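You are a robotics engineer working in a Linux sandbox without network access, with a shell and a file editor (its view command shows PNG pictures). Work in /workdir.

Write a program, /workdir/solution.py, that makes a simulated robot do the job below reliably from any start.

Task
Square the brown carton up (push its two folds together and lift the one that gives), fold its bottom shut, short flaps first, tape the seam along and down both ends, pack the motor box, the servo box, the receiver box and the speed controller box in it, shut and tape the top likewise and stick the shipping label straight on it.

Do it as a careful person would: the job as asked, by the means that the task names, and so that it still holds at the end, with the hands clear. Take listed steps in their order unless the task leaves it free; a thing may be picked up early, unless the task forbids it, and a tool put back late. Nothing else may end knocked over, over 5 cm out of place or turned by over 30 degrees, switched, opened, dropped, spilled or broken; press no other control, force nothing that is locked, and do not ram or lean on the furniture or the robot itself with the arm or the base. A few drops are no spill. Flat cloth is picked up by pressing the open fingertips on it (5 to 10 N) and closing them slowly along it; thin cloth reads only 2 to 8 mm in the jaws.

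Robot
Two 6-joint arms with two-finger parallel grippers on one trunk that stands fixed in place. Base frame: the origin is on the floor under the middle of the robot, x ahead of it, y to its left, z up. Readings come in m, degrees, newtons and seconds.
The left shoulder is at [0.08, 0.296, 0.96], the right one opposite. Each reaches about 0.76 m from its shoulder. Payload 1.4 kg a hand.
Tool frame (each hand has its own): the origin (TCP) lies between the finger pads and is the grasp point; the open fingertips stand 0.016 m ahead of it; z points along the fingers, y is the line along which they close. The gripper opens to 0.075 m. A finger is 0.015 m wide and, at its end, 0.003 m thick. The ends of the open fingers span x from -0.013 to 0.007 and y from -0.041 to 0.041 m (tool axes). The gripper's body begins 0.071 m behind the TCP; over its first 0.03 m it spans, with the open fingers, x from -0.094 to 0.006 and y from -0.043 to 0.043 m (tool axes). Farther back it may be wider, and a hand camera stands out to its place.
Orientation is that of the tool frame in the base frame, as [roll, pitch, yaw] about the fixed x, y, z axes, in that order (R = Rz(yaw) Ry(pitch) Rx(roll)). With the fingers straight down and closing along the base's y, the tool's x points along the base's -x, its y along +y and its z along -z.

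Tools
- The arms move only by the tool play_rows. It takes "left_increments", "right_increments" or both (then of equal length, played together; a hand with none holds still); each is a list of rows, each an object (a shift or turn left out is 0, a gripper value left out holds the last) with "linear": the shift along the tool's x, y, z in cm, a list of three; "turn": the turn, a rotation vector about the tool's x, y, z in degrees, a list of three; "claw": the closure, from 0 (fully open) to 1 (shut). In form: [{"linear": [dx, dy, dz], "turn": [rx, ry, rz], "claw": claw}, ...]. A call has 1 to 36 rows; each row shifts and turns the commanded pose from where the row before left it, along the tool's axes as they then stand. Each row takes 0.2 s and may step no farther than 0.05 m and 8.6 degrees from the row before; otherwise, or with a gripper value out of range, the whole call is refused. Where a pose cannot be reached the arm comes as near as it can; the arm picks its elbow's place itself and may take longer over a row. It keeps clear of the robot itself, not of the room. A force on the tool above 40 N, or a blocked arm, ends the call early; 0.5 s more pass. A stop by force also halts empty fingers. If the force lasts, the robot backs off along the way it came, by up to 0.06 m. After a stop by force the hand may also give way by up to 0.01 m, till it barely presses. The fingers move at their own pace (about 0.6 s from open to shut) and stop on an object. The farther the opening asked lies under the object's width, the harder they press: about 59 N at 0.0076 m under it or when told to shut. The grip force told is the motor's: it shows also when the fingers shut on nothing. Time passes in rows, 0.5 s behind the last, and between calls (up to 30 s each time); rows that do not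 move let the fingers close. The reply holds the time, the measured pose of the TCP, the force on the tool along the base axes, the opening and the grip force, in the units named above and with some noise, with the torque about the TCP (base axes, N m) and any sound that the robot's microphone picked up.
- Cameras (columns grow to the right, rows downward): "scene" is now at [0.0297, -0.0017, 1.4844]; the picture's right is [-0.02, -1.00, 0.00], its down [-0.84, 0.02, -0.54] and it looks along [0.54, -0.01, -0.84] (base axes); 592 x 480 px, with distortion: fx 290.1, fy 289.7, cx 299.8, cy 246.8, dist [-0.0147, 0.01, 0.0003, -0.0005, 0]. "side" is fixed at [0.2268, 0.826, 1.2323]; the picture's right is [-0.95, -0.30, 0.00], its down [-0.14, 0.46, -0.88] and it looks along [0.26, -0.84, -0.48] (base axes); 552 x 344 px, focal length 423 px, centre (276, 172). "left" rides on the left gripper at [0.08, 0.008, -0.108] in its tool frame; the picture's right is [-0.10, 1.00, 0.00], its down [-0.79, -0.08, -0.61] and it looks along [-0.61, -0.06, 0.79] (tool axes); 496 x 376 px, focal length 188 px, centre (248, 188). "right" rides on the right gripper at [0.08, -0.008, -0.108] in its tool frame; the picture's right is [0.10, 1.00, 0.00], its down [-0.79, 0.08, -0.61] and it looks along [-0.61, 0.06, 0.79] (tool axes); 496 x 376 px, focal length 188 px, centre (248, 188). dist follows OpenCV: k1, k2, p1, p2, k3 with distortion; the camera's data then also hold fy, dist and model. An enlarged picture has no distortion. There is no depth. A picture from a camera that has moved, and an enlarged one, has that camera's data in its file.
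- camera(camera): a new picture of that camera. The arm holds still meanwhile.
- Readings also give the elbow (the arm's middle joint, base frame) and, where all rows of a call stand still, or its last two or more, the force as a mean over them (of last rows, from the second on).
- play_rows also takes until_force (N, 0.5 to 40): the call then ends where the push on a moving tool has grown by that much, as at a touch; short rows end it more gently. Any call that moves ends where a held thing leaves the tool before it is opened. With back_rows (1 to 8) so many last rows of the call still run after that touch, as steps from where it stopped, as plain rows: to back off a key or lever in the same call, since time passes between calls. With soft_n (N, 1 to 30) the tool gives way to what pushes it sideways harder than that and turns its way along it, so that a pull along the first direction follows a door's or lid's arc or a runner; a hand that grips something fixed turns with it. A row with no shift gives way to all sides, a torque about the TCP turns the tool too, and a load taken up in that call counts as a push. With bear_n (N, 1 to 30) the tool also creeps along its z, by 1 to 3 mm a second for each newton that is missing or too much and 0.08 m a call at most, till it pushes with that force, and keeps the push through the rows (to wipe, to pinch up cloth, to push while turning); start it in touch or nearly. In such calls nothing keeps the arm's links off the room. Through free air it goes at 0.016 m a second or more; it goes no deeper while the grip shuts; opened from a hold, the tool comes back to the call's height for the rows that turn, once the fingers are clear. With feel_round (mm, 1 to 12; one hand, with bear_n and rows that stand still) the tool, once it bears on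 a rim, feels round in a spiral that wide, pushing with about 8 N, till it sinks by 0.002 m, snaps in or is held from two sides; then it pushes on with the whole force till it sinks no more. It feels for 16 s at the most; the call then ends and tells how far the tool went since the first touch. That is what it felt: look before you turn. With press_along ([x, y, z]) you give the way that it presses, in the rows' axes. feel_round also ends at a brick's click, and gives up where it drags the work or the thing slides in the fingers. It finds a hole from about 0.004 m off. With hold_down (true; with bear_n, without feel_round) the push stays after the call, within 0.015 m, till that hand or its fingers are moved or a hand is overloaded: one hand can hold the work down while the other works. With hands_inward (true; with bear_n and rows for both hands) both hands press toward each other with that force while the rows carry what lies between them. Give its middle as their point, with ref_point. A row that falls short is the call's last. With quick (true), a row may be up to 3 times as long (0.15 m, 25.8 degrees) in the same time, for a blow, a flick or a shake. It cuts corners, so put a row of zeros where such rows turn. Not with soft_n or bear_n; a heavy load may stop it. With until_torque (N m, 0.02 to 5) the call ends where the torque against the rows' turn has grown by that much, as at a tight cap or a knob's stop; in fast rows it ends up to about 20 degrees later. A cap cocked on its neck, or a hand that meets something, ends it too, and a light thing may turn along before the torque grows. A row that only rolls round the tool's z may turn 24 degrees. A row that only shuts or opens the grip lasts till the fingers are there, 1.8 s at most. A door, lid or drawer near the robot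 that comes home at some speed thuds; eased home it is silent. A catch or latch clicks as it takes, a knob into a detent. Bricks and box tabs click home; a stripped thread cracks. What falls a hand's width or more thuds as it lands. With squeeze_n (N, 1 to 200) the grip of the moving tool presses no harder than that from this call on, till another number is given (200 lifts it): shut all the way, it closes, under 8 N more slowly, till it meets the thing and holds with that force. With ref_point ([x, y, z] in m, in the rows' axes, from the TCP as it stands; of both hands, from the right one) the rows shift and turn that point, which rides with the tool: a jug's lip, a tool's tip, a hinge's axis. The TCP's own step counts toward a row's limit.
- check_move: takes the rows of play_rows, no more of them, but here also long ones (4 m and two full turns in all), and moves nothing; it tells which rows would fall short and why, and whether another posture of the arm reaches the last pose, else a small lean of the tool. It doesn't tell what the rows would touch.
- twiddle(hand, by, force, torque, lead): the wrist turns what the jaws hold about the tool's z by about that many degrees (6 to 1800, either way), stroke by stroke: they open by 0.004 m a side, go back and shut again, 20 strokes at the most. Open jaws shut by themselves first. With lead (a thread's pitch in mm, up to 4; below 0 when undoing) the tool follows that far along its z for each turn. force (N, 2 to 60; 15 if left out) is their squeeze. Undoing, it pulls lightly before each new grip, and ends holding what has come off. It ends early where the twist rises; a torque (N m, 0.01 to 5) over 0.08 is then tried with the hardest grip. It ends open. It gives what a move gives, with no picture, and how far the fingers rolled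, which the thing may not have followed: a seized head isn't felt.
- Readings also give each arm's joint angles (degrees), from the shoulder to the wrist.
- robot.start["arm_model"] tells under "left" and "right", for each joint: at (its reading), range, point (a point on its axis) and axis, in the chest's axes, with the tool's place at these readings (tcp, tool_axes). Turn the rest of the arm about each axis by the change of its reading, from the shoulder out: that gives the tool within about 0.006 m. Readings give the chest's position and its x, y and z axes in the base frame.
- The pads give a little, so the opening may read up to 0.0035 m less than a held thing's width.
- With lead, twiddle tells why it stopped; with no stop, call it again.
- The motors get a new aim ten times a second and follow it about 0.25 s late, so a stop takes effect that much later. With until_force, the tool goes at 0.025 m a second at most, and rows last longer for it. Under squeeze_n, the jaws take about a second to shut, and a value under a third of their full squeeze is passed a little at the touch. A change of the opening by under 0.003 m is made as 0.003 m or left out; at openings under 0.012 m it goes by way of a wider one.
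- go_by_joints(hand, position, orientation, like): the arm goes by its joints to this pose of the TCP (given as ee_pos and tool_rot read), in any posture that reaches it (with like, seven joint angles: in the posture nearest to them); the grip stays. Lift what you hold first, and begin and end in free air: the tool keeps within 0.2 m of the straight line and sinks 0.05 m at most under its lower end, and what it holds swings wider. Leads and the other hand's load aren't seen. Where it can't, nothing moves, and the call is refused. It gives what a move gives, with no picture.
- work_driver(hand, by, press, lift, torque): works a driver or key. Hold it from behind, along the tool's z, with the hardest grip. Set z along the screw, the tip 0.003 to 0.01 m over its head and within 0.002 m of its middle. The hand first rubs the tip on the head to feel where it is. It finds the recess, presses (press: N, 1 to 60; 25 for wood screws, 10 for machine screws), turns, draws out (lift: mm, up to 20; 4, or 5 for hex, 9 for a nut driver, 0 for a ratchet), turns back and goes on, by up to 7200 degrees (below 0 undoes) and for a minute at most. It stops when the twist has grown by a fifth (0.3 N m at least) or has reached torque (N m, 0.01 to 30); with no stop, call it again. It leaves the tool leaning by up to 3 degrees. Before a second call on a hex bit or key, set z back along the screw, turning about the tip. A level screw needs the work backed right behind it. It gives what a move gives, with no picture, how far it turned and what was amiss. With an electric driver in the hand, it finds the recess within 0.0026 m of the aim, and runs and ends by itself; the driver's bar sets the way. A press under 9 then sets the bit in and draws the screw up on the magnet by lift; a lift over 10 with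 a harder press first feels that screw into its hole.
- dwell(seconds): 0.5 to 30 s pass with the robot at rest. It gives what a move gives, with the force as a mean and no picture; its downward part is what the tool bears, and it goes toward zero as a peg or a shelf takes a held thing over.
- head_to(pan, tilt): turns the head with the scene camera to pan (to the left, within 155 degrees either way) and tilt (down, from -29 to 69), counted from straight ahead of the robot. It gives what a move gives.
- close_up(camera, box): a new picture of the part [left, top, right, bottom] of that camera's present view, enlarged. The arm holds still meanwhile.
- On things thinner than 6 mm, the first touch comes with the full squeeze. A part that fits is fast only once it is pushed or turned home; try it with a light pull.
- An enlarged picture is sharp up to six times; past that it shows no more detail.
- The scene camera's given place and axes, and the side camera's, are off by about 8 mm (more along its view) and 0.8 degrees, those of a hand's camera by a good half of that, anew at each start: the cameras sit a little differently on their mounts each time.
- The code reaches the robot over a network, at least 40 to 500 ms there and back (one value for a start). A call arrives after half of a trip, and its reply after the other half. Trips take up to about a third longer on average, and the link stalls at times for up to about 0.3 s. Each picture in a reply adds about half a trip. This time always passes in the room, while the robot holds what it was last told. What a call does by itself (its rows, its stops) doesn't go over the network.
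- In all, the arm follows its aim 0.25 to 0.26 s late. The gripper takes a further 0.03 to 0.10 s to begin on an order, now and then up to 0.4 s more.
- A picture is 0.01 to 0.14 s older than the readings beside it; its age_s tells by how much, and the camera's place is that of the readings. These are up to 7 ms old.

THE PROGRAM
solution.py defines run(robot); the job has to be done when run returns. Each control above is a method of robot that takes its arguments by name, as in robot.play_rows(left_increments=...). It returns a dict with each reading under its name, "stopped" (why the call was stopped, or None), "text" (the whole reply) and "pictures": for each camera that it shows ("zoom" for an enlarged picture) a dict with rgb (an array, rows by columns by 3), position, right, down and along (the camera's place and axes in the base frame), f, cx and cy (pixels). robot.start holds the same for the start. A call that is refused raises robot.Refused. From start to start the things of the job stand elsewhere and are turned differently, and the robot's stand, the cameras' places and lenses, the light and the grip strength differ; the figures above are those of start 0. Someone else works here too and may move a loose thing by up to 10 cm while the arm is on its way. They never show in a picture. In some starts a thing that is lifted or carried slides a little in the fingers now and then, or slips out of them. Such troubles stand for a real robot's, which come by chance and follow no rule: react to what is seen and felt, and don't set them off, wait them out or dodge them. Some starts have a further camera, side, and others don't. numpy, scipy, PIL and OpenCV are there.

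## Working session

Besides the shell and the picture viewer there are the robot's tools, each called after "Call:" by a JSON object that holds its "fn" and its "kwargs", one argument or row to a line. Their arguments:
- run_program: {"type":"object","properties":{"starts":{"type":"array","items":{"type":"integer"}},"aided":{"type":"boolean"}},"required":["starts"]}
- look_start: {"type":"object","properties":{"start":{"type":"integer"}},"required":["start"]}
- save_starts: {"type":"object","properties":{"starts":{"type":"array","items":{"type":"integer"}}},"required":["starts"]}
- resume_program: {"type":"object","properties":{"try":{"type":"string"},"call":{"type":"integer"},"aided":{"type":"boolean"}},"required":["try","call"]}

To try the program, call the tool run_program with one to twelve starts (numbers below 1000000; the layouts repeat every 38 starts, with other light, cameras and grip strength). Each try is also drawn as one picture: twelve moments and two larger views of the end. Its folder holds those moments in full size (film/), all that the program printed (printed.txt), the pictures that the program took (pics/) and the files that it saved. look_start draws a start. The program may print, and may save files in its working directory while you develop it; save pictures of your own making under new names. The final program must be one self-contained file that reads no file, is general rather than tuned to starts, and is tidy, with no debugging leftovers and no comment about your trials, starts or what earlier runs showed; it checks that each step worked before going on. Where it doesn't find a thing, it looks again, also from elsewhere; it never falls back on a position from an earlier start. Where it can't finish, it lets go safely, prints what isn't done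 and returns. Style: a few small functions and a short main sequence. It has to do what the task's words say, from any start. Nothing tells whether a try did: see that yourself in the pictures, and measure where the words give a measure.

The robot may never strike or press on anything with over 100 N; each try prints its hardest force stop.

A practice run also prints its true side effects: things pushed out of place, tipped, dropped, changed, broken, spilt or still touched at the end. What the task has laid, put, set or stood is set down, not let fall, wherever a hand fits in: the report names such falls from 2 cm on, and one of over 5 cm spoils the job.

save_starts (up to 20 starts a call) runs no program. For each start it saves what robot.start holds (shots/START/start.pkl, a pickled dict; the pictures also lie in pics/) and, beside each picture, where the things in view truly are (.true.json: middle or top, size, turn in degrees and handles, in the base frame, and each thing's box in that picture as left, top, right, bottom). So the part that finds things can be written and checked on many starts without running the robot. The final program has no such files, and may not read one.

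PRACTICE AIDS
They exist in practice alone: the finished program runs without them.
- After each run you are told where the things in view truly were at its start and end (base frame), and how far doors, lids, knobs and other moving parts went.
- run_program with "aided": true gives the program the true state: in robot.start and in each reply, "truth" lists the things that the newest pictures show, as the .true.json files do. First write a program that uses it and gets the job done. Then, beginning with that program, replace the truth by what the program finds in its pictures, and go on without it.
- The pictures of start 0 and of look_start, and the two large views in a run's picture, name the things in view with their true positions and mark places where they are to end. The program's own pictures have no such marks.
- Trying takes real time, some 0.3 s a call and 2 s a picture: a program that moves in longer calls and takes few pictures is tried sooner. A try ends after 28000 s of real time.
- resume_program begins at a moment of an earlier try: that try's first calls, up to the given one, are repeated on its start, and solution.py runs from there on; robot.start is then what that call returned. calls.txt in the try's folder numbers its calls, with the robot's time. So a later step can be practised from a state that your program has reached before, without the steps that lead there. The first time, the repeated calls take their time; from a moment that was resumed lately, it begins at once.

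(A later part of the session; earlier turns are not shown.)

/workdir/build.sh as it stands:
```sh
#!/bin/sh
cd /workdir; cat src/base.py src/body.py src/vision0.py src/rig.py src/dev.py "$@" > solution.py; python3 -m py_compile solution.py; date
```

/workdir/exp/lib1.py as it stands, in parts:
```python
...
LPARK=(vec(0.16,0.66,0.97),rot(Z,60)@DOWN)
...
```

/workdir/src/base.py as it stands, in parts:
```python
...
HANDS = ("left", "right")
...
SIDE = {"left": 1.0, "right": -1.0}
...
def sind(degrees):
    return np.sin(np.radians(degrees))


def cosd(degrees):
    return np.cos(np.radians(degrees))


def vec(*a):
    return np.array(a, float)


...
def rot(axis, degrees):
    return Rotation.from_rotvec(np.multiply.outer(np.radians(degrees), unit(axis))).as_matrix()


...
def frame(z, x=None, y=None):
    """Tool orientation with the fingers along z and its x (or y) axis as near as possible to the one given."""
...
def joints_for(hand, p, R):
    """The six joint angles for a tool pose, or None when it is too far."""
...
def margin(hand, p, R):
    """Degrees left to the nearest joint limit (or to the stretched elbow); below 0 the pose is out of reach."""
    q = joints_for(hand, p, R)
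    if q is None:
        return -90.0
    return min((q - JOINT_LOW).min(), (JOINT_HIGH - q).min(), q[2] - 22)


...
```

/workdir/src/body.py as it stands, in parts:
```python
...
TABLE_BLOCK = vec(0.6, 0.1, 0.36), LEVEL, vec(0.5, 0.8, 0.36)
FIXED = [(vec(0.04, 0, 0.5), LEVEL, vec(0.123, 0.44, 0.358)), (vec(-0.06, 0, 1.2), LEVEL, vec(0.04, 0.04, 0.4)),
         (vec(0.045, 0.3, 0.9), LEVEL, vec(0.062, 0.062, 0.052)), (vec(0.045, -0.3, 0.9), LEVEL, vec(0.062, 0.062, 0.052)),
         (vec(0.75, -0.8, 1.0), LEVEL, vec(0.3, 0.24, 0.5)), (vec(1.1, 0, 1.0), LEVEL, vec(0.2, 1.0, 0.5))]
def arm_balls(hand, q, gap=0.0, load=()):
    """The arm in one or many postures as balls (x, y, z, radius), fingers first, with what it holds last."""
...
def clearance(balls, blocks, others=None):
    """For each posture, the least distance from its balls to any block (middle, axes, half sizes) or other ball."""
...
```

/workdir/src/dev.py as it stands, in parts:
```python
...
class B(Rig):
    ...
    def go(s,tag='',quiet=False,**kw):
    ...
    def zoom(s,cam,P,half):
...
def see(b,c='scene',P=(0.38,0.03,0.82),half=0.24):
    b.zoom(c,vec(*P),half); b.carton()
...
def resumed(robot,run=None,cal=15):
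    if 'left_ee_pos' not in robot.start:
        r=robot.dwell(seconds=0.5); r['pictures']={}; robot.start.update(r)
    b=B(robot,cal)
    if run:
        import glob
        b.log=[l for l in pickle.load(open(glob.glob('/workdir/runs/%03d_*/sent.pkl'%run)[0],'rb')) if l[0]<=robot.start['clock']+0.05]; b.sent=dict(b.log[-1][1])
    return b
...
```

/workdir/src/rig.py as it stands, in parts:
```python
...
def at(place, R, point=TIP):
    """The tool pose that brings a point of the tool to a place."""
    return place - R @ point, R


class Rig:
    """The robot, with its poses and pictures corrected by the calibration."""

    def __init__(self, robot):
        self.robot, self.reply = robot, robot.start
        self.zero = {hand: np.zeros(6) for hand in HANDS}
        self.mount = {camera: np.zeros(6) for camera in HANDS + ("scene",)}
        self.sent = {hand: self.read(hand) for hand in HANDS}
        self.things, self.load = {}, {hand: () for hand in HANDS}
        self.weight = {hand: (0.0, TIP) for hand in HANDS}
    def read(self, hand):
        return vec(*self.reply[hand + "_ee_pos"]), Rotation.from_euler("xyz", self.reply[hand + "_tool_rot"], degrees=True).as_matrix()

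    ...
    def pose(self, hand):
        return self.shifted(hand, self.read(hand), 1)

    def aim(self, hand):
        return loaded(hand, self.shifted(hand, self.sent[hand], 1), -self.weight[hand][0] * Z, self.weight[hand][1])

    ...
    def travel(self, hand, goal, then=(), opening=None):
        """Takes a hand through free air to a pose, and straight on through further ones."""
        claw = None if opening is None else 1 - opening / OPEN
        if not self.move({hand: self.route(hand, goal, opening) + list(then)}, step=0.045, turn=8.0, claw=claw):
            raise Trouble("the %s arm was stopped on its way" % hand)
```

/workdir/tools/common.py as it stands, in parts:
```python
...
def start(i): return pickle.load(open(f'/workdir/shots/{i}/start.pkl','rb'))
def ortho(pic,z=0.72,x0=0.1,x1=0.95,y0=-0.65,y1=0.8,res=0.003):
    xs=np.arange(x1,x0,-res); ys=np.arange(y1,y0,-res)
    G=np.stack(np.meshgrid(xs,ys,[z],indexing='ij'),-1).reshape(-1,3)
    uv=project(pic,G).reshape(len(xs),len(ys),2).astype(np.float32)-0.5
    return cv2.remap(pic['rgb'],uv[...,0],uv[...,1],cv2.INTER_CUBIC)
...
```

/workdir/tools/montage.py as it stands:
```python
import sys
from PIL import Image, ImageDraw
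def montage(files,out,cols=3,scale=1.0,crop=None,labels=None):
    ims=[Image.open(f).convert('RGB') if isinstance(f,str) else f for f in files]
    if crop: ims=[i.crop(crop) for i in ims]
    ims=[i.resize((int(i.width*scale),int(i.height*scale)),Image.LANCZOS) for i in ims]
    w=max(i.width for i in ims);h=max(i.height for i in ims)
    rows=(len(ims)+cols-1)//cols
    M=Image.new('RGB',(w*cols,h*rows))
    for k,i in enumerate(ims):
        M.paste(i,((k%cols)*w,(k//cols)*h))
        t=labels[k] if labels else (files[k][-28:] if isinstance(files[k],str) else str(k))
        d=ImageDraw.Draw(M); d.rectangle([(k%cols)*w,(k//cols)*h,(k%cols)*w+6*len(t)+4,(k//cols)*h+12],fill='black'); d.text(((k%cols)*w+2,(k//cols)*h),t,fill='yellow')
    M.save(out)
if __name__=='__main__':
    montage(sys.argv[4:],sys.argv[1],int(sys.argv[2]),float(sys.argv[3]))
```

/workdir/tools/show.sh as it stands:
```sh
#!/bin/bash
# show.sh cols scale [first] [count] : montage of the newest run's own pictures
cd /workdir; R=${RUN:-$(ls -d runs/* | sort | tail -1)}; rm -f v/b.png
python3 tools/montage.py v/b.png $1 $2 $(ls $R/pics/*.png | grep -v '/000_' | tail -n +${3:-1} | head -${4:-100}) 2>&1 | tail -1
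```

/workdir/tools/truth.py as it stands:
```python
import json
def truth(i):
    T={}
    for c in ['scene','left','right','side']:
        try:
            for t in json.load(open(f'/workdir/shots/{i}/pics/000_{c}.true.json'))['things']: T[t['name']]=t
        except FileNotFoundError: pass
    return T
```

Call:
{"fn": "resume_program", "kwargs": {
  "try": "runs/051_start15",
  "call": 114,
  "aided": true
}}

```text
start 15: the program ran to its end; ended at 337 s after 33 calls; force stops 0; side effects: none; picture: runs/054_start15/film.png
truly, at the start (base frame, m): brown carton middle [0.373, 0.127, 0.722], turned -94.0 degrees; motor box middle [0.569, -0.27, 0.739], turned -101.0 degrees; brown carton inside top [0.328, 0.13, 0.798], turned -94.0 degrees; servo box middle [0.447, -0.374, 0.735], turned 75.0 degrees; receiver box middle [0.429, -0.224, 0.732], turned 34.0 degrees; speed controller box middle [0.54, -0.132, 0.734], turned -75.0 degrees; shipping label middle [0.555, 0.377, 0.795], turned -91.0 degrees; brown carton left wall middle [0.375, 0.157, 0.728], turned to 2.0 degrees (shut 90.0, open 0.0); brown carton left bottom flap middle [0.29, 0.162, 0.728], turned to 0.0 degrees (shut 90.0, open 0.0); brown carton front bottom flap middle [0.284, 0.133, 0.722], turned to 0.0 degrees (shut 90.0, open 0.0); brown carton left top flap middle [0.46, 0.152, 0.728], turned to 0.0 degrees (shut 90.0, open 0.0); brown carton front top flap middle [0.462, 0.122, 0.722], turned to 0.0 degrees (shut 90.0, open 0.0); brown carton back wall middle [0.364, -0.022, 0.731], turned to 178.0 degrees (shut 90.0, open 0.0); brown carton back bottom flap middle [0.275, -0.017, 0.731], turned to 0.0 degrees (shut 90.0, open 0.0); brown carton back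 top flap middle [0.452, -0.028, 0.731], turned to 0.0 degrees (shut 90.0, open 0.0); brown carton right wall middle [0.362, -0.053, 0.724], turned to 2.0 degrees (shut 90.0, open 0.0)
truly, at the end (base frame, m): brown carton middle [0.361, 0.115, 0.846], turned -144.0 degrees; motor box middle [0.569, -0.27, 0.739], turned -101.0 degrees; brown carton inside top [0.406, 0.053, 0.891], turned -144.0 degrees; servo box middle [0.447, -0.374, 0.735], turned 75.0 degrees; receiver box middle [0.429, -0.224, 0.732], turned 34.0 degrees; speed controller box middle [0.54, -0.132, 0.734], turned -75.0 degrees; shipping label middle [0.555, 0.377, 0.795], turned -91.0 degrees; red tape gun middle [0.326, 0.461, 0.749], turned 102.0 degrees; label feeder middle [0.581, 0.376, 0.757], turned -91.0 degrees; brown carton right wall middle [0.317, -0.012, 0.846], turned to 87.6 degrees (shut 90.0, open 0.0); brown carton front top flap middle [0.361, 0.115, 0.758], turned to -0.4 degrees (shut 90.0, open 0.0); brown carton right bottom flap middle [0.349, 0.01, 0.893], turned to 90.2 degrees (shut 90.0, open 0.0); brown carton left wall middle [0.49, 0.114, 0.846], turned to 87.6 degrees (shut 90.0, open 0.0); brown carton left top flap middle [0.489, 0.113, 0.762], turned to 1.1 degrees (shut 90.0, open 0.0); brown carton front bottom flap middle [0.383, 0.084, 0.897], turned to 90.3 degrees (shut 90.0, open 0.0); brown carton right top flap middle [0.317, -0.012, 0.762], turned to -0.0 degrees (shut 90.0, open 0.0)
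truly, parts that move: brown carton left wall turns from 90 (shut) to 0 (open) degrees: 2 at the start, 2 to 87.7 on the way, 87.6 at the end; brown carton left bottom flap turns from 90 (shut) to 0 (open) degrees: 0 at the start, 0 to 90.1 on the way, 90 at the end; brown carton front bottom flap turns from 90 (shut) to 0 (open) degrees: 0 at the start, 0 to 90.3 on the way, 90.3 at the end; brown carton left top flap turns from 90 (shut) to 0 (open) degrees: 0 at the start, 0 to 1.1 on the way, 1.1 at the end; brown carton front top flap turns from 90 (shut) to 0 (open) degrees: 0 at the start, -1.5 to 0.6 on the way, -0.4 at the end; brown carton back wall turns from 90 (shut) to 0 (open) degrees: 178 at the start, 92.3 to 178 on the way, 92.4 at the end; brown carton back bottom flap turns from 90 (shut) to 0 (open) degrees: 0 at the start, 0 to 90.3 on the way, 90.3 at the end; brown carton back top flap turns from 90 (shut) to 0 (open) degrees: 0 at the start, 0 to 0 on the way, 0 at the end
er [-89.4   0.5   9.3] al -6.6 dq [ 0.5  1.  -0.   6.9 -0.1  2.8] [-2.6  1.6  0.8] [-0.9 -0.7 15.3]
    ['heard: rip, rip']
top roller [-39.9   1.2   8.4] al 0.9 dq [0.5 0.8 0.1 7.3 1.5 0.8] [-1.7 -1.1  4.9] [-2.4 -0.6 14.7]
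    ['heard: rip, rip, rip']
top roller [58.9 -0.5  9. ] al 25.6 dq [ 0.5  0.4  0.1  3.1  2.  -2.8] [2.6 0.5 4.9] [-3.4 -0.2 -0.5]
   carton ([0.355, 0.113, 0.846], -144.0, 90) {'back B': 90.3, 'front B': 90.3, 'left B': 90.0, 'left wall': 87.7, 'right B': 90.1, 'right wall': 87.7}
[0.3977 0.0492 0.897 ]
clamp r t=293.6 at [ 0.3239 -0.0119  0.8923] err [13.5  4.9 17.4] rot [ 1.7 -5.5 -0.9] F [-10.1, -4.8, 20.0] gap 0.075 
    ['heard: rip']
top roller [98.9  1.2  8.9] al 35.5 dq [ 0.2  0.5 -0.1  1.1  1.9 -4.2] [-7.6 -1.4 -0.8] [-8.7 -4.1 18.9]
   carton ([0.36, 0.112, 0.846], -144.0, 90) {'back B': 90.3, 'front B': 90.3, 'left B': 90.0, 'right B': 90.2, 'right wall': 87.6}
out roller [138.4   2.7 -10.5] al 59.2 dq [ 0.3  0.3 -0.6  0.5 -0.1  0.6] [11.1  1.9 -4.8] [-6.2 -2.8 16.1]
   carton ([0.361, 0.113, 0.846], -144.0, 90) {'back B': 90.3, 'front B': 90.3, 'left B': 90.0, 'right B': 90.2, 'right wall': 87.6}
    ['heard: rip']
wall2 roller [126.5  -0.3 -14.8] al 58.2 dq [ 0.9 -0.4  0.5  5.  -3.5  5.6] [10.8  5.6 -3.8] [-9.  -4.9 12.7]
   carton ([0.364, 0.115, 0.846], -144.0, 90) {'back B': 90.3, 'front B': 90.3, 'left B': 90.0, 'right B': 90.2, 'right wall': 87.6}
    ['heard: rip']
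down roller [126.7   0.5 -65.5] al 57.7 dq [ 0.8  0.   0.3  5.3 -3.5  5.7] [ 6.3  4.9 -1.5] [-7.  -4.  12.4]
   carton ([0.364, 0.115, 0.846], -144.0, 90) {'back B': 90.3, 'front B': 90.3, 'left B': 90.0, 'right B': 90.2, 'right wall': 87.6}
    ['heard: snap']
tilt roller [125.2  -0.3 -65.1] al 44.0 dq [ 1.  -0.2 -0.1  6.3 -4.   6.3] [12.8  5.2 -4.1] [-7.6 -3.4 12.9]
tilt roller [128.8   4.9 -56.9] al 33.5 dq [ 0.9  0.4 -0.   7.8 -4.9  5.9] [ 8.4  6.7 -0.8] [-6.8 -4.2 12.9]
away roller [163.6  -1.5 -60.5] al 34.4 dq [ 0.3  0.4 -0.8  1.3 -0.1 -0.1] [-11.3  -1.9  -3.5] [-6.4 -3.1 13.7]
   carton ([0.364, 0.115, 0.846], -144.0, 90) {'back B': 90.3, 'front B': 90.3, 'left B': 90.0, 'right B': 90.2, 'right wall': 87.6}
down l t=331.4 at [0.3634 0.4021 0.746 ] err [0.  2.4 1. ] rot [ 0.3 -0.   0.1] F [-0.2, -1.6, 1.6] gap 0.0218 
rest l t=332.4 at [0.3632 0.4013 0.745 ] err [-0.2  1.6  0. ] rot [ 0.3 -0.  -0.1] F [-3.5, 0.4, 2.6] gap 0.0218 
   carton ([0.361, 0.115, 0.846], -144.0, 90) {'front B': 90.3, 'left wall': 87.6, 'right B': 90.2, 'right wall': 87.6}
```

```bash
cd /workdir; tools/show.sh 3 0.9 3 12; head -14 runs/054*/printed.txt | cut -c1-200; tail -1 runs/054*/calls.txt
```

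```text
air roller [-137.    -4.5  -41.7] al -8.1 dq [ 0.5  0.5 -0.2 -0.8  0.6 -0.1] [-0.9 -1.7 -1.7] [-0.7  0.2 15.8]
    ['heard: rip']
wall roller [-109.1   -0.5  -41. ] al -9.0 dq [-0.1  0.4 -0.4  1.4  4.9 -6.1] [-4.9 -6.4 -2.6] [-1.2 -0.1 14.8]
    ['heard: rip']
up roller [-108.6   -3.2   -6.8] al -9.1 dq [ 0.1  0.6 -0.8  1.2  5.4 -6.1] [-1.7 -2.  -8.3] [-1.5 -0.5 14.3]
    ['heard: rip']
corner roller [-89.4   0.5   9.3] al -6.6 dq [ 0.5  1.  -0.   6.9 -0.1  2.8] [-2.6  1.6  0.8] [-0.9 -0.7 15.3]
    ['heard: rip, rip']
top roller [-39.9   1.2   8.4] al 0.9 dq [0.5 0.8 0.1 7.3 1.5 0.8] [-1.7 -1.1  4.9] [-2.4 -0.6 14.7]
    ['heard: rip, rip, rip']
top roller [58.9 -0.5  9. ] al 25.6 dq [ 0.5  0.4  0.1  3.1  2.  -2.8] [2.6 0.5 4.9] [-3.4 -0.2 -0.5]
   carton ([0.355, 0.113, 0.846], -144.0, 90) {'back B': 90.3, 'front B': 90.3, 'left B': 90.0, 'left wall': 87.7, 'right B': 90.1, 'right wall': 87.7}
[0.3977 0.0492 0.897 ]
clamp r t=293.6 at [ 0.3239 -0.0119  0.8923] err [13.5  4.9 17.4] rot [ 1.7 -5.5 -0.9] F [-10.1, -4.8, 20.0] gap 0.075 
147 336.6 s camera
```

View /workdir/v/b.png

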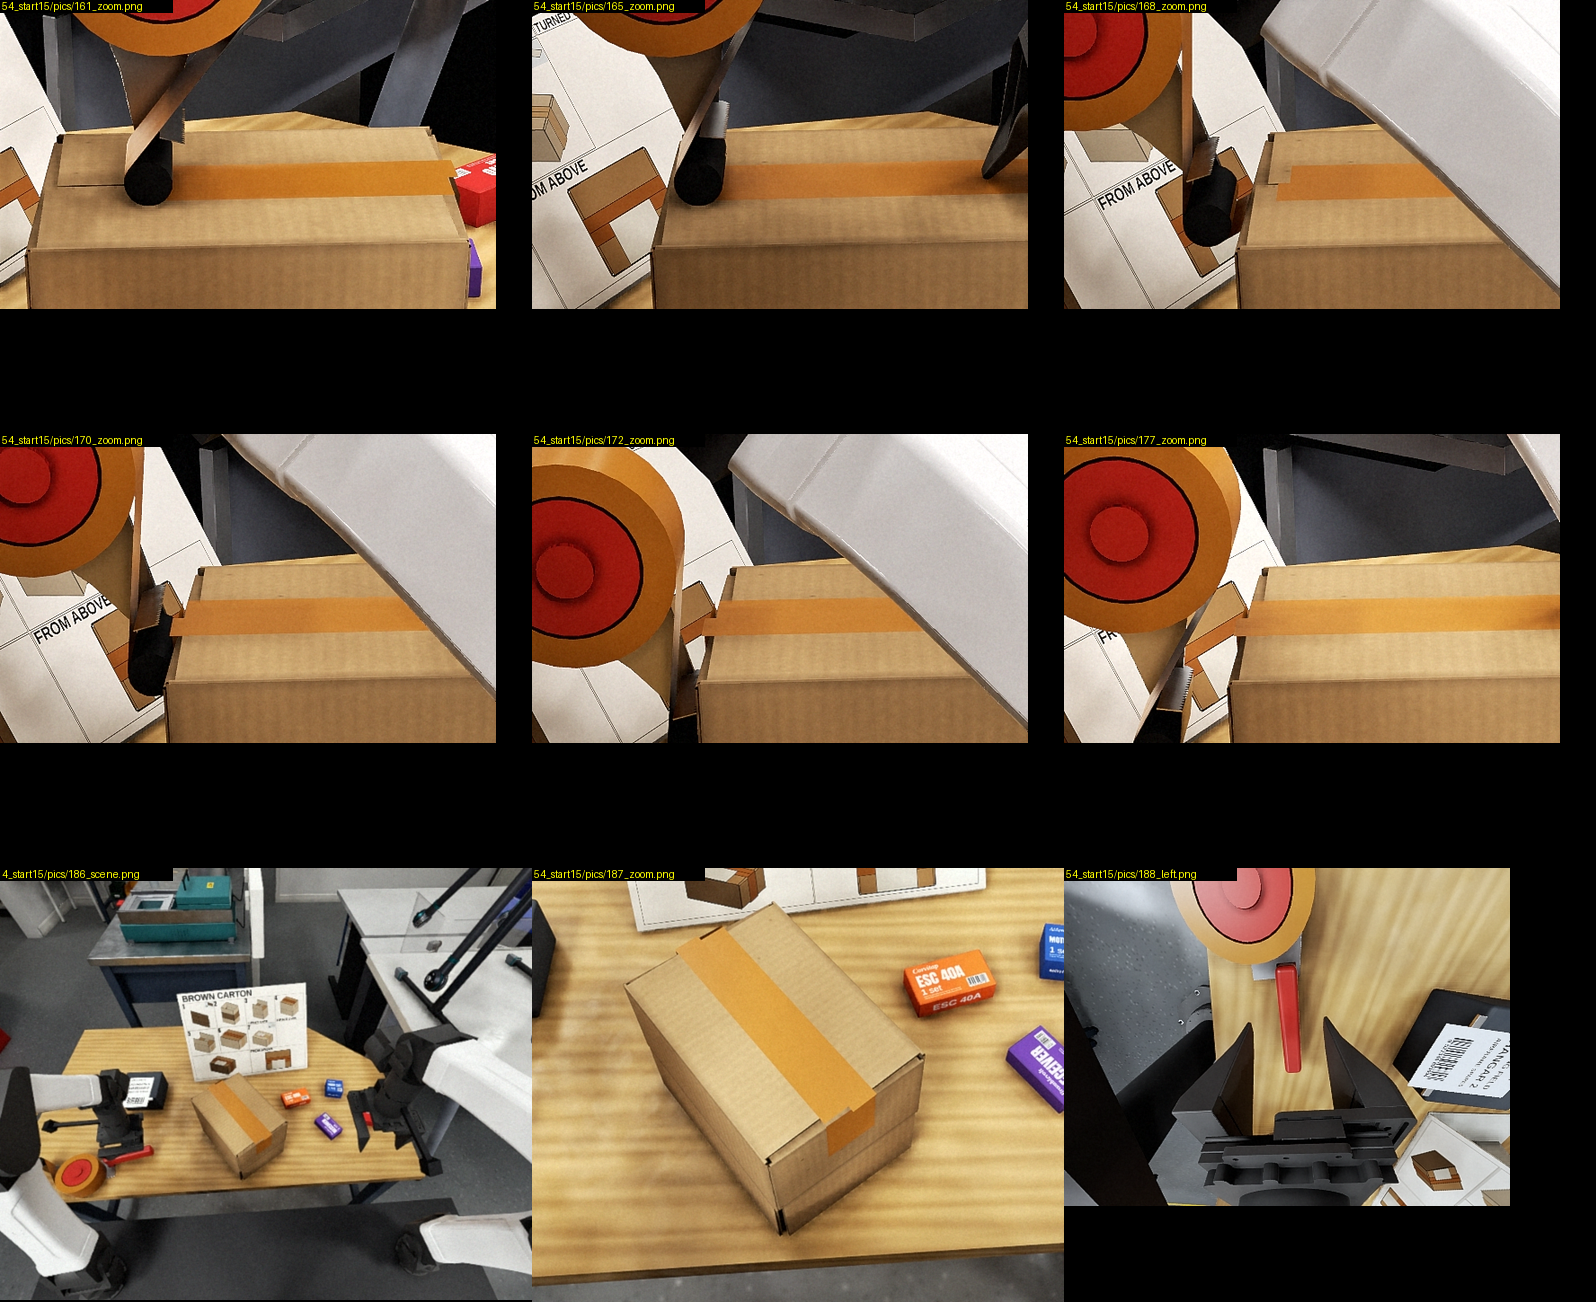

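```bash
cd /workdir; cat > exp/e30.py <<'EOF'
def run(robot):
    b=resumed(robot,51)
    A=b.aim('right'); p,R=b.pose('right')
    for hold in (0,60,120):
        for k in range(hold//30): robot.dwell(seconds=30)
        b.go('up',right=[(p+0.07*Z,R)],quiet=True); see(b); robot.dwell(seconds=20); see(b)
        b.go('down',right=[(p+0.02*Z,R),A],quiet=True,step=0.02)
EOF
./build.sh exp/lib1.py exp/e30.py
cat > tools/k9.py <<'EOF'
exec(open('/workdir/tools/common.py').read())
EDGE=vec(0.007,0,0.016)
def clampR(inward,d,beta): return frame(inward*cosd(beta)+d*sind(beta),x=inward*sind(beta)-d*cosd(beta))
for name,half,y0,y1,z0,z1 in (('long',0.0785,35,0,0.846,0.83),('long2',0.0785,0,0,0.83,0.778),('long35',0.0785,35,35,0.846,0.83),('long35b',0.0785,35,35,0.83,0.778),('end',0.1086,-55,0,0.846,0.80),('end2',0.1086,0,0,0.80,0.778)):
  for cx in (0.39,0.47):
    L=[]
    for beta in (30,40,50,60):
      for phi in (-10,0,10,20,30,40,50):
        m=99;k=1;k2=1
        for u in np.linspace(0,1,7):
            fw=rot(Z,y0+(y1-y0)*min(1,2*u))@X; d=cosd(phi+90*u)*fw-sind(phi+90*u)*Z; c=vec(cx,0.03,z0+(z1-z0)*u+0.04*sind(180*u)); Bs={}
            for h in HANDS:
                inward=SIDE[h]*np.cross(fw,Z); P=at(c-half*inward,clampR(inward,d,beta),EDGE); m=min(m,margin(h,*P))
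                if m<-10: break
                Bs[h]=arm_balls(h,joints_for(h,*P),0.05); k=min(k,clearance(Bs[h],FIXED+[TABLE_BLOCK])[0])
            if m<-10: break
            k2=min(k2,clearance(Bs['left'],[],Bs['right'][0])[0])
        L.append((round(min(m/15,k/0.02,k2/0.05),2),beta,phi,round(m),round(k*1000),round(k2*1000)))
    L.sort(); print(name,cx,L[-4:])
EOF
python3 tools/k9.py
```

```text
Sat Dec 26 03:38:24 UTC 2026
long 0.39 [(np.float64(-1.15), 50, 40, -17, 1000, 1000), (np.float64(-0.7), 60, 20, -10, 1000, 1000), (np.float64(-0.69), 40, 40, -10, 1000, 1000), (np.float64(-0.62), 50, 30, -9, -10, 165)]
long 0.47 [(np.float64(-0.38), 40, 40, -6, 42, 167), (np.float64(-0.22), 40, 30, -3, 23, 167), (np.float64(-0.14), 50, 30, -2, 38, 165), (np.float64(0.06), 60, 20, 1, 26, 111)]
long2 0.39 [(np.float64(0.49), 50, 40, 7, 33, 165), (np.float64(0.5), 40, 30, 8, 28, 167), (np.float64(0.5), 40, 50, 8, 20, 167), (np.float64(0.51), 40, 40, 8, 24, 167)]
long2 0.47 [(np.float64(0.61), 50, 20, 9, 41, 165), (np.float64(0.7), 50, 30, 10, 37, 165), (np.float64(0.75), 40, 20, 11, 33, 167), (np.float64(0.75), 40, 30, 11, 28, 167)]
long35 0.39 [(np.float64(-1.16), 40, 50, -17, 1000, 1000), (np.float64(-1.15), 50, 40, -17, 1000, 1000), (np.float64(-0.7), 60, 20, -10, 1000, 1000), (np.float64(-0.69), 40, 40, -10, 1000, 1000)]
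long35 0.47 [(np.float64(-0.84), 60, 20, -13, 26, 111), (np.float64(-0.82), 30, 30, -12, 1000, 1000), (np.float64(-0.82), 40, 50, -12, 1000, 1000), (np.float64(-0.74), 30, 50, -11, 1000, 1000)]
long35b 0.39 [(np.float64(-1.19), 40, 40, -18, 1000, 1000), (np.float64(-1.16), 40, 50, -17, 1000, 1000), (np.float64(-1.15), 50, 40, -17, 1000, 1000), (np.float64(-0.7), 60, 20, -10, 1000, 1000)]
long35b 0.47 [(np.float64(-0.84), 60, 20, -13, 12, 111), (np.float64(-0.82), 40, 50, -12, 1000, 1000), (np.float64(-0.74), 30, 50, -11, 1000, 1000), (np.float64(-0.71), 50, 20, -11, 1000, 1000)]
end 0.39 [(np.float64(-2.23), 60, 40, -33, 99, 1000), (np.float64(-2.14), 50, 10, -32, 86, 1000), (np.float64(-1.79), 60, 30, -27, 97, 1000), (np.float64(-1.06), 60, 20, -16, 95, 1000)]
end 0.47 [(np.float64(-3.92), 60, 30, -59, 97, 1000), (np.float64(-3.89), 60, 20, -58, 95, 1000), (np.float64(-3.75), 60, 10, -56, 89, 1000), (np.float64(-1.15), 60, -10, -17, 1000, 1000)]
end2 0.39 [(np.float64(0.37), 30, 30, 6, 8, 226), (np.float64(0.55), 60, 40, 8, 35, 171), (np.float64(0.86), 50, 40, 13, 33, 225), (np.float64(1.0), 40, 40, 15, 24, 227)]
end2 0.47 [(np.float64(0.48), 40, 20, 7, 33, 227), (np.float64(0.48), 50, 30, 7, 37, 225), (np.float64(0.55), 30, 20, 12, 11, 226), (np.float64(0.76), 40, 30, 11, 28, 227)]
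```

Call:
{"fn": "resume_program", "kwargs": {
  "try": "runs/051_start15",
  "call": 114,
  "aided": true
}}

```text
start 15: the program ran to its end; ended at 529 s after 22 calls; force stops 0; side effects: spares carton back bottom is still touched; spares carton front bottom is still touched; spares gun is still touched; picture: runs/055_start15/film.png
truly, at the start (base frame, m): brown carton middle [0.373, 0.127, 0.722], turned -94.0 degrees; motor box middle [0.569, -0.27, 0.739], turned -101.0 degrees; brown carton inside top [0.328, 0.13, 0.798], turned -94.0 degrees; servo box middle [0.447, -0.374, 0.735], turned 75.0 degrees; receiver box middle [0.429, -0.224, 0.732], turned 34.0 degrees; speed controller box middle [0.54, -0.132, 0.734], turned -75.0 degrees; shipping label middle [0.555, 0.377, 0.795], turned -91.0 degrees; brown carton left wall middle [0.375, 0.157, 0.728], turned to 2.0 degrees (shut 90.0, open 0.0); brown carton left bottom flap middle [0.29, 0.162, 0.728], turned to 0.0 degrees (shut 90.0, open 0.0); brown carton front bottom flap middle [0.284, 0.133, 0.722], turned to 0.0 degrees (shut 90.0, open 0.0); brown carton left top flap middle [0.46, 0.152, 0.728], turned to 0.0 degrees (shut 90.0, open 0.0); brown carton front top flap middle [0.462, 0.122, 0.722], turned to 0.0 degrees (shut 90.0, open 0.0); brown carton back wall middle [0.364, -0.022, 0.731], turned to 178.0 degrees (shut 90.0, open 0.0); brown carton back bottom flap middle [0.275, -0.017, 0.731], turned to 0.0 degrees (shut 90.0, open 0.0); brown carton back top flap middle [0.452, -0.028, 0.731], turned to 0.0 degrees (shut 90.0, open 0.0); brown carton right wall middle [0.362, -0.053, 0.724], turned to 2.0 degrees (shut 90.0, open 0.0)
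truly, at the end (base frame, m): brown carton middle [0.353, 0.113, 0.846], turned -144.0 degrees; motor box middle [0.569, -0.27, 0.739], turned -101.0 degrees; brown carton inside top [0.397, 0.051, 0.891], turned -144.0 degrees; servo box middle [0.447, -0.374, 0.735], turned 75.0 degrees; receiver box middle [0.429, -0.224, 0.732], turned 34.0 degrees; speed controller box middle [0.54, -0.132, 0.734], turned -75.0 degrees; shipping label middle [0.555, 0.377, 0.795], turned -91.0 degrees; brown carton left bottom flap middle [0.45, 0.09, 0.893], turned to 90.0 degrees (shut 90.0, open 0.0); brown carton back bottom flap middle [0.414, 0.015, 0.897], turned to 90.3 degrees (shut 90.0, open 0.0); brown carton front bottom flap middle [0.375, 0.082, 0.897], turned to 90.3 degrees (shut 90.0, open 0.0); red tape gun middle [0.217, -0.071, 0.99], turned 35.0 degrees; brown carton left wall middle [0.482, 0.111, 0.846], turned to 87.4 degrees (shut 90.0, open 0.0); brown carton back wall middle [0.437, -0.016, 0.846], turned to 92.6 degrees (shut 90.0, open 0.0); brown carton right bottom flap middle [0.34, 0.007, 0.893], turned to 90.0 degrees (shut 90.0, open 0.0); brown carton right wall middle [0.308, -0.014, 0.846], turned to 87.4 degrees (shut 90.0, open 0.0); brown carton left top flap middle [0.481, 0.11, 0.761], turned to 0.9 degrees (shut 90.0, open 0.0)
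truly, parts that move: brown carton left wall turns from 90 (shut) to 0 (open) degrees: 2 at the start, 2 to 87.7 on the way, 87.4 at the end; brown carton left bottom flap turns from 90 (shut) to 0 (open) degrees: 0 at the start, 0 to 90.1 on the way, 90 at the end; brown carton front bottom flap turns from 90 (shut) to 0 (open) degrees: 0 at the start, 0 to 90.3 on the way, 90.3 at the end; brown carton left top flap turns from 90 (shut) to 0 (open) degrees: 0 at the start, 0 to 1.1 on the way, 0.9 at the end; brown carton front top flap turns from 90 (shut) to 0 (open) degrees: 0 at the start, 0 to 0 on the way, 0 at the end; brown carton back wall turns from 90 (shut) to 0 (open) degrees: 178 at the start, 92.3 to 178 on the way, 92.6 at the end; brown carton back bottom flap turns from 90 (shut) to 0 (open) degrees: 0 at the start, 0 to 90.3 on the way, 90.3 at the end; brown carton back top flap turns from 90 (shut) to 0 (open) degrees: 0 at the start, 0 to 0 on the way, 0 at the end
   carton ([0.352, 0.114, 0.846], -145.0, 90) {'back B': 53.2, 'front B': 53.3, 'left B': 89.1, 'left wall': 87.4, 'right B': 89.2, 'right wall': 87.4}
   carton ([0.352, 0.114, 0.846], -145.0, 90) {'back B': 53.2, 'front B': 53.3, 'left B': 89.1, 'left wall': 87.4, 'right B': 89.2, 'right wall': 87.4}
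   carton ([0.352, 0.114, 0.846], -145.0, 90) {'back B': 53.2, 'front B': 53.3, 'left B': 90.0, 'left wall': 87.4, 'right B': 90.0, 'right wall': 87.4}
   carton ([0.352, 0.114, 0.846], -145.0, 90) {'back B': 53.2, 'front B': 53.3, 'left B': 90.0, 'left wall': 87.4, 'right B': 90.0, 'right wall': 87.4}
   carton ([0.352, 0.113, 0.846], -144.0, 90) {'back B': 53.2, 'front B': 53.3, 'left B': 89.9, 'left wall': 87.4, 'right B': 90.0, 'right wall': 87.4}
   carton ([0.352, 0.113, 0.846], -144.0, 90) {'back B': 53.2, 'front B': 53.3, 'left B': 89.9, 'left wall': 87.4, 'right B': 90.0, 'right wall': 87.4}
```

```bash
cd /workdir; cat > tools/lay.py <<'EOF'
exec(open('/workdir/tools/common.py').read())
ims=[]
for i in range(38):
    pic=start(i)['pictures']['scene']; o=ortho(pic,x0=0.15,x1=0.9,y0=-0.6,y1=0.8,res=0.0045).copy()
    for x in (0.25,0.35,0.45,0.55): cv2.line(o,(int((0.8-0.25)/0.0045),int((0.9-x)/0.0045)),(int((0.8+0.15)/0.0045),int((0.9-x)/0.0045)),(0,255,0),1)
    cv2.putText(o,str(i),(3,14),0,0.5,(255,255,0),2); ims.append(o)
ims+= [ims[0]*0]*2
Image.fromarray(np.vstack([np.hstack(ims[k:k+5]) for k in range(0,40,5)])).save('v/b.png')
EOF
python3 tools/lay.py
```

```text
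(no output)
```

View /workdir/v/b.png

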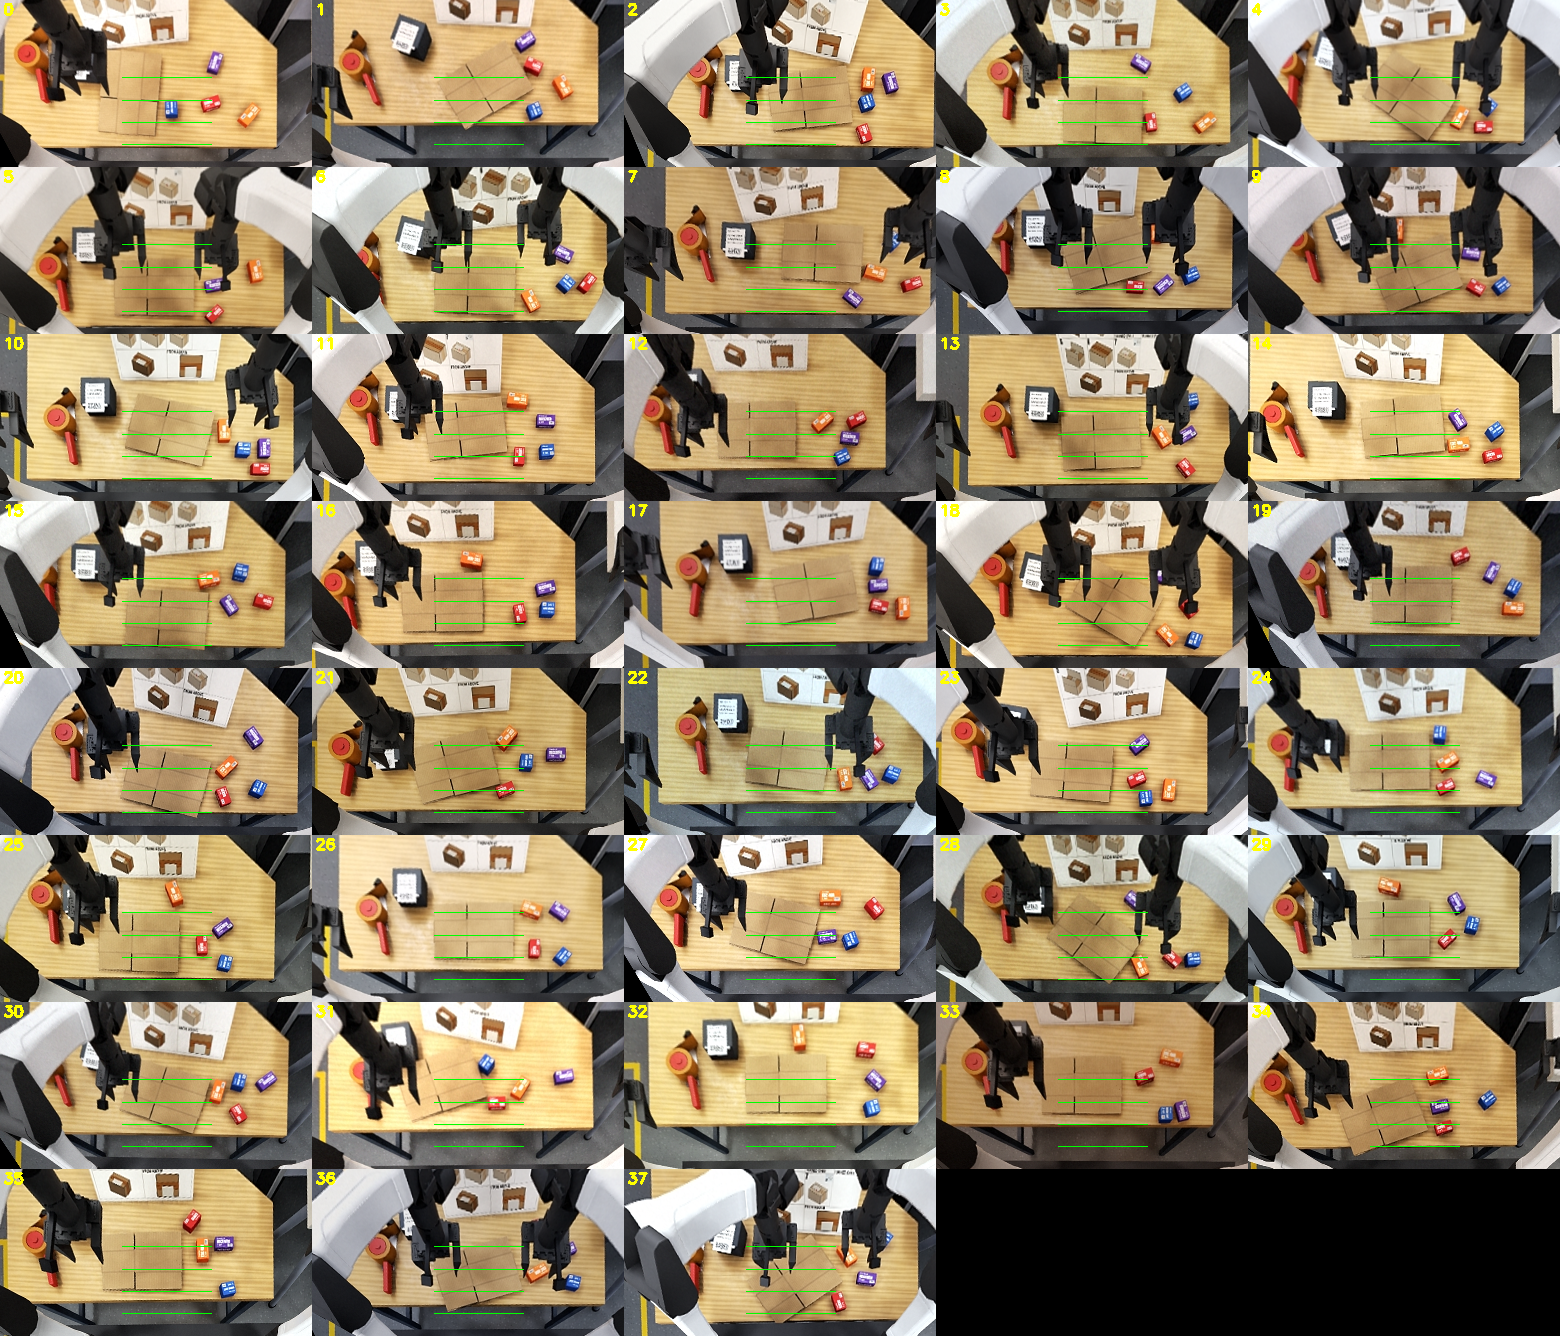

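```bash
cd /workdir; cat > exp/e31.py <<'EOF'
def run(robot):
    b=resumed(robot,54)
    b.travel('left',LPARK)
    b.zoom('side',vec(0.56,0.377,0.78),0.09); b.zoom('scene',vec(0.56,0.377,0.78),0.11)
    print([t for t in b.last['truth'] if 'label' in t['name']])
    print(b.T.get('shipping label'),b.T.get('label feeder'))
    b.things['gun']=[(vec(0.332,0.463,0.749),rot(Z,102),vec(0.155,0.065,0.03))]
    R=frame(vec(1,0,-0.45),x=Y*-1); 
    for R in (frame(vec(1,0.0,-0.45),x=-Y),frame(vec(1,0.0,-0.45),x=Y)):
        P=vec(0.46,0.377,0.80),R; print(joints_for('left',*P),margin('left',*P))
    R=frame(vec(1,0.0,-0.45),x=Y)
    b.travel('left',(vec(0.46,0.377,0.81),R)); b.pic('left'); b.zoom('left',vec(0.53,0.377,0.785),0.08); b.zoom('side',vec(0.50,0.377,0.80),0.18)
EOF
./build.sh exp/lib1.py exp/e31.py
```

```text
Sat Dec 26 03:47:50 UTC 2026
```

Call:
{"fn": "resume_program", "kwargs": {
  "try": "runs/054_start15",
  "call": 147,
  "aided": true
}}

```text
start 15: the program ran to its end; ended at 353 s after 10 calls; force stops 0; side effects: none; picture: runs/056_start15/film.png
truly, at the start (base frame, m): brown carton middle [0.373, 0.127, 0.722], turned -94.0 degrees; motor box middle [0.569, -0.27, 0.739], turned -101.0 degrees; brown carton inside top [0.328, 0.13, 0.798], turned -94.0 degrees; servo box middle [0.447, -0.374, 0.735], turned 75.0 degrees; receiver box middle [0.429, -0.224, 0.732], turned 34.0 degrees; speed controller box middle [0.54, -0.132, 0.734], turned -75.0 degrees; shipping label middle [0.555, 0.377, 0.795], turned -91.0 degrees; brown carton left wall middle [0.375, 0.157, 0.728], turned to 2.0 degrees (shut 90.0, open 0.0); brown carton left bottom flap middle [0.29, 0.162, 0.728], turned to 0.0 degrees (shut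 90.0, open 0.0); brown carton front bottom flap middle [0.284, 0.133, 0.722], turned to 0.0 degrees (shut 90.0, open 0.0); brown carton left top flap middle [0.46, 0.152, 0.728], turned to 0.0 degrees (shut 90.0, open 0.0); brown carton front top flap middle [0.462, 0.122, 0.722], turned to 0.0 degrees (shut 90.0, open 0.0); brown carton back wall middle [0.364, -0.022, 0.731], turned to 178.0 degrees (shut 90.0, open 0.0); brown carton back bottom flap middle [0.275, -0.017, 0.731], turned to 0.0 degrees (shut 90.0, open 0.0); brown carton back top flap middle [0.452, -0.028, 0.731], turned to 0.0 degrees (shut 90.0, open 0.0); brown carton right wall middle [0.362, -0.053, 0.724], turned to 2.0 degrees (shut 90.0, open 0.0)
truly, at the end (base frame, m): brown carton middle [0.361, 0.115, 0.846], turned -144.0 degrees; motor box middle [0.569, -0.27, 0.739], turned -101.0 degrees; brown carton inside top [0.406, 0.053, 0.891], turned -144.0 degrees; servo box middle [0.447, -0.374, 0.735], turned 75.0 degrees; receiver box middle [0.429, -0.224, 0.732], turned 34.0 degrees; speed controller box middle [0.54, -0.132, 0.734], turned -75.0 degrees; shipping label middle [0.555, 0.377, 0.795], turned -91.0 degrees; label feeder middle [0.581, 0.376, 0.757], turned -91.0 degrees; red tape gun middle [0.326, 0.461, 0.749], turned 102.0 degrees; brown carton left wall middle [0.49, 0.114, 0.846], turned to 87.6 degrees (shut 90.0, open 0.0); brown carton left top flap middle [0.489, 0.113, 0.762], turned to 1.1 degrees (shut 90.0, open 0.0); brown carton front top flap middle [0.361, 0.115, 0.758], turned to -0.4 degrees (shut 90.0, open 0.0); brown carton right wall middle [0.317, -0.012, 0.846], turned to 87.6 degrees (shut 90.0, open 0.0); brown carton right bottom flap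 middle [0.349, 0.01, 0.893], turned to 90.2 degrees (shut 90.0, open 0.0); brown carton left bottom flap middle [0.458, 0.093, 0.893], turned to 90.0 degrees (shut 90.0, open 0.0); brown carton front bottom flap middle [0.383, 0.084, 0.897], turned to 90.3 degrees (shut 90.0, open 0.0)
truly, parts that move: brown carton left wall turns from 90 (shut) to 0 (open) degrees: 2 at the start, 2 to 87.7 on the way, 87.6 at the end; brown carton left bottom flap turns from 90 (shut) to 0 (open) degrees: 0 at the start, 0 to 90.1 on the way, 90 at the end; brown carton front bottom flap turns from 90 (shut) to 0 (open) degrees: 0 at the start, 0 to 90.3 on the way, 90.3 at the end; brown carton left top flap turns from 90 (shut) to 0 (open) degrees: 0 at the start, 0 to 1.1 on the way, 1.1 at the end; brown carton front top flap turns from 90 (shut) to 0 (open) degrees: 0 at the start, -1.5 to 0.6 on the way, -0.4 at the end; brown carton back wall turns from 90 (shut) to 0 (open) degrees: 178 at the start, 92.3 to 178 on the way, 92.4 at the end; brown carton back bottom flap turns from 90 (shut) to 0 (open) degrees: 0 at the start, 0 to 90.3 on the way, 90.3 at the end; brown carton back top flap turns from 90 (shut) to 0 (open) degrees: 0 at the start, 0 to 0 on the way, 0 at the end
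[{'name': 'shipping label', 'centre': [0.555, 0.377, 0.795], 'size': [0.076, 0.114, 0.0], 'yaw': -91.0, 'tilt': 0, 'foot_top_z': [0.794, 0.796]}]
{'name': 'shipping label', 'centre': [0.555, 0.377, 0.795], 'size': [0.076, 0.114, 0.0], 'yaw': -91.0, 'tilt': 0, 'foot_top_z': [0.794, 0.796]} {'name': 'label feeder', 'centre': [0.581, 0.376, 0.757], 'size': [0.12, 0.118, 0.075], 'yaw': -91.0, 'tilt': 0, 'foot_top_z': [0.72, 0.795]}
[-25.9763  42.8991 148.504  -74.812   66.458   78.6935] 13.187996966245123
[ -7.569   43.8797 154.3929 -83.8567  83.101  -93.1212] 4.1433380813490714
```

```bash
cd /workdir; ls runs/056*/pics/*.png; python3 tools/montage.py v/b.png 2 1.3 $(ls runs/056*/pics/*zoom.png)
```

```text
runs/056_start15/pics/189_left.png
runs/056_start15/pics/191_side.png
runs/056_start15/pics/192_zoom.png
runs/056_start15/pics/193_scene.png
runs/056_start15/pics/194_zoom.png
runs/056_start15/pics/196_left.png
runs/056_start15/pics/197_left.png
runs/056_start15/pics/198_zoom.png
runs/056_start15/pics/199_zoom.png
```

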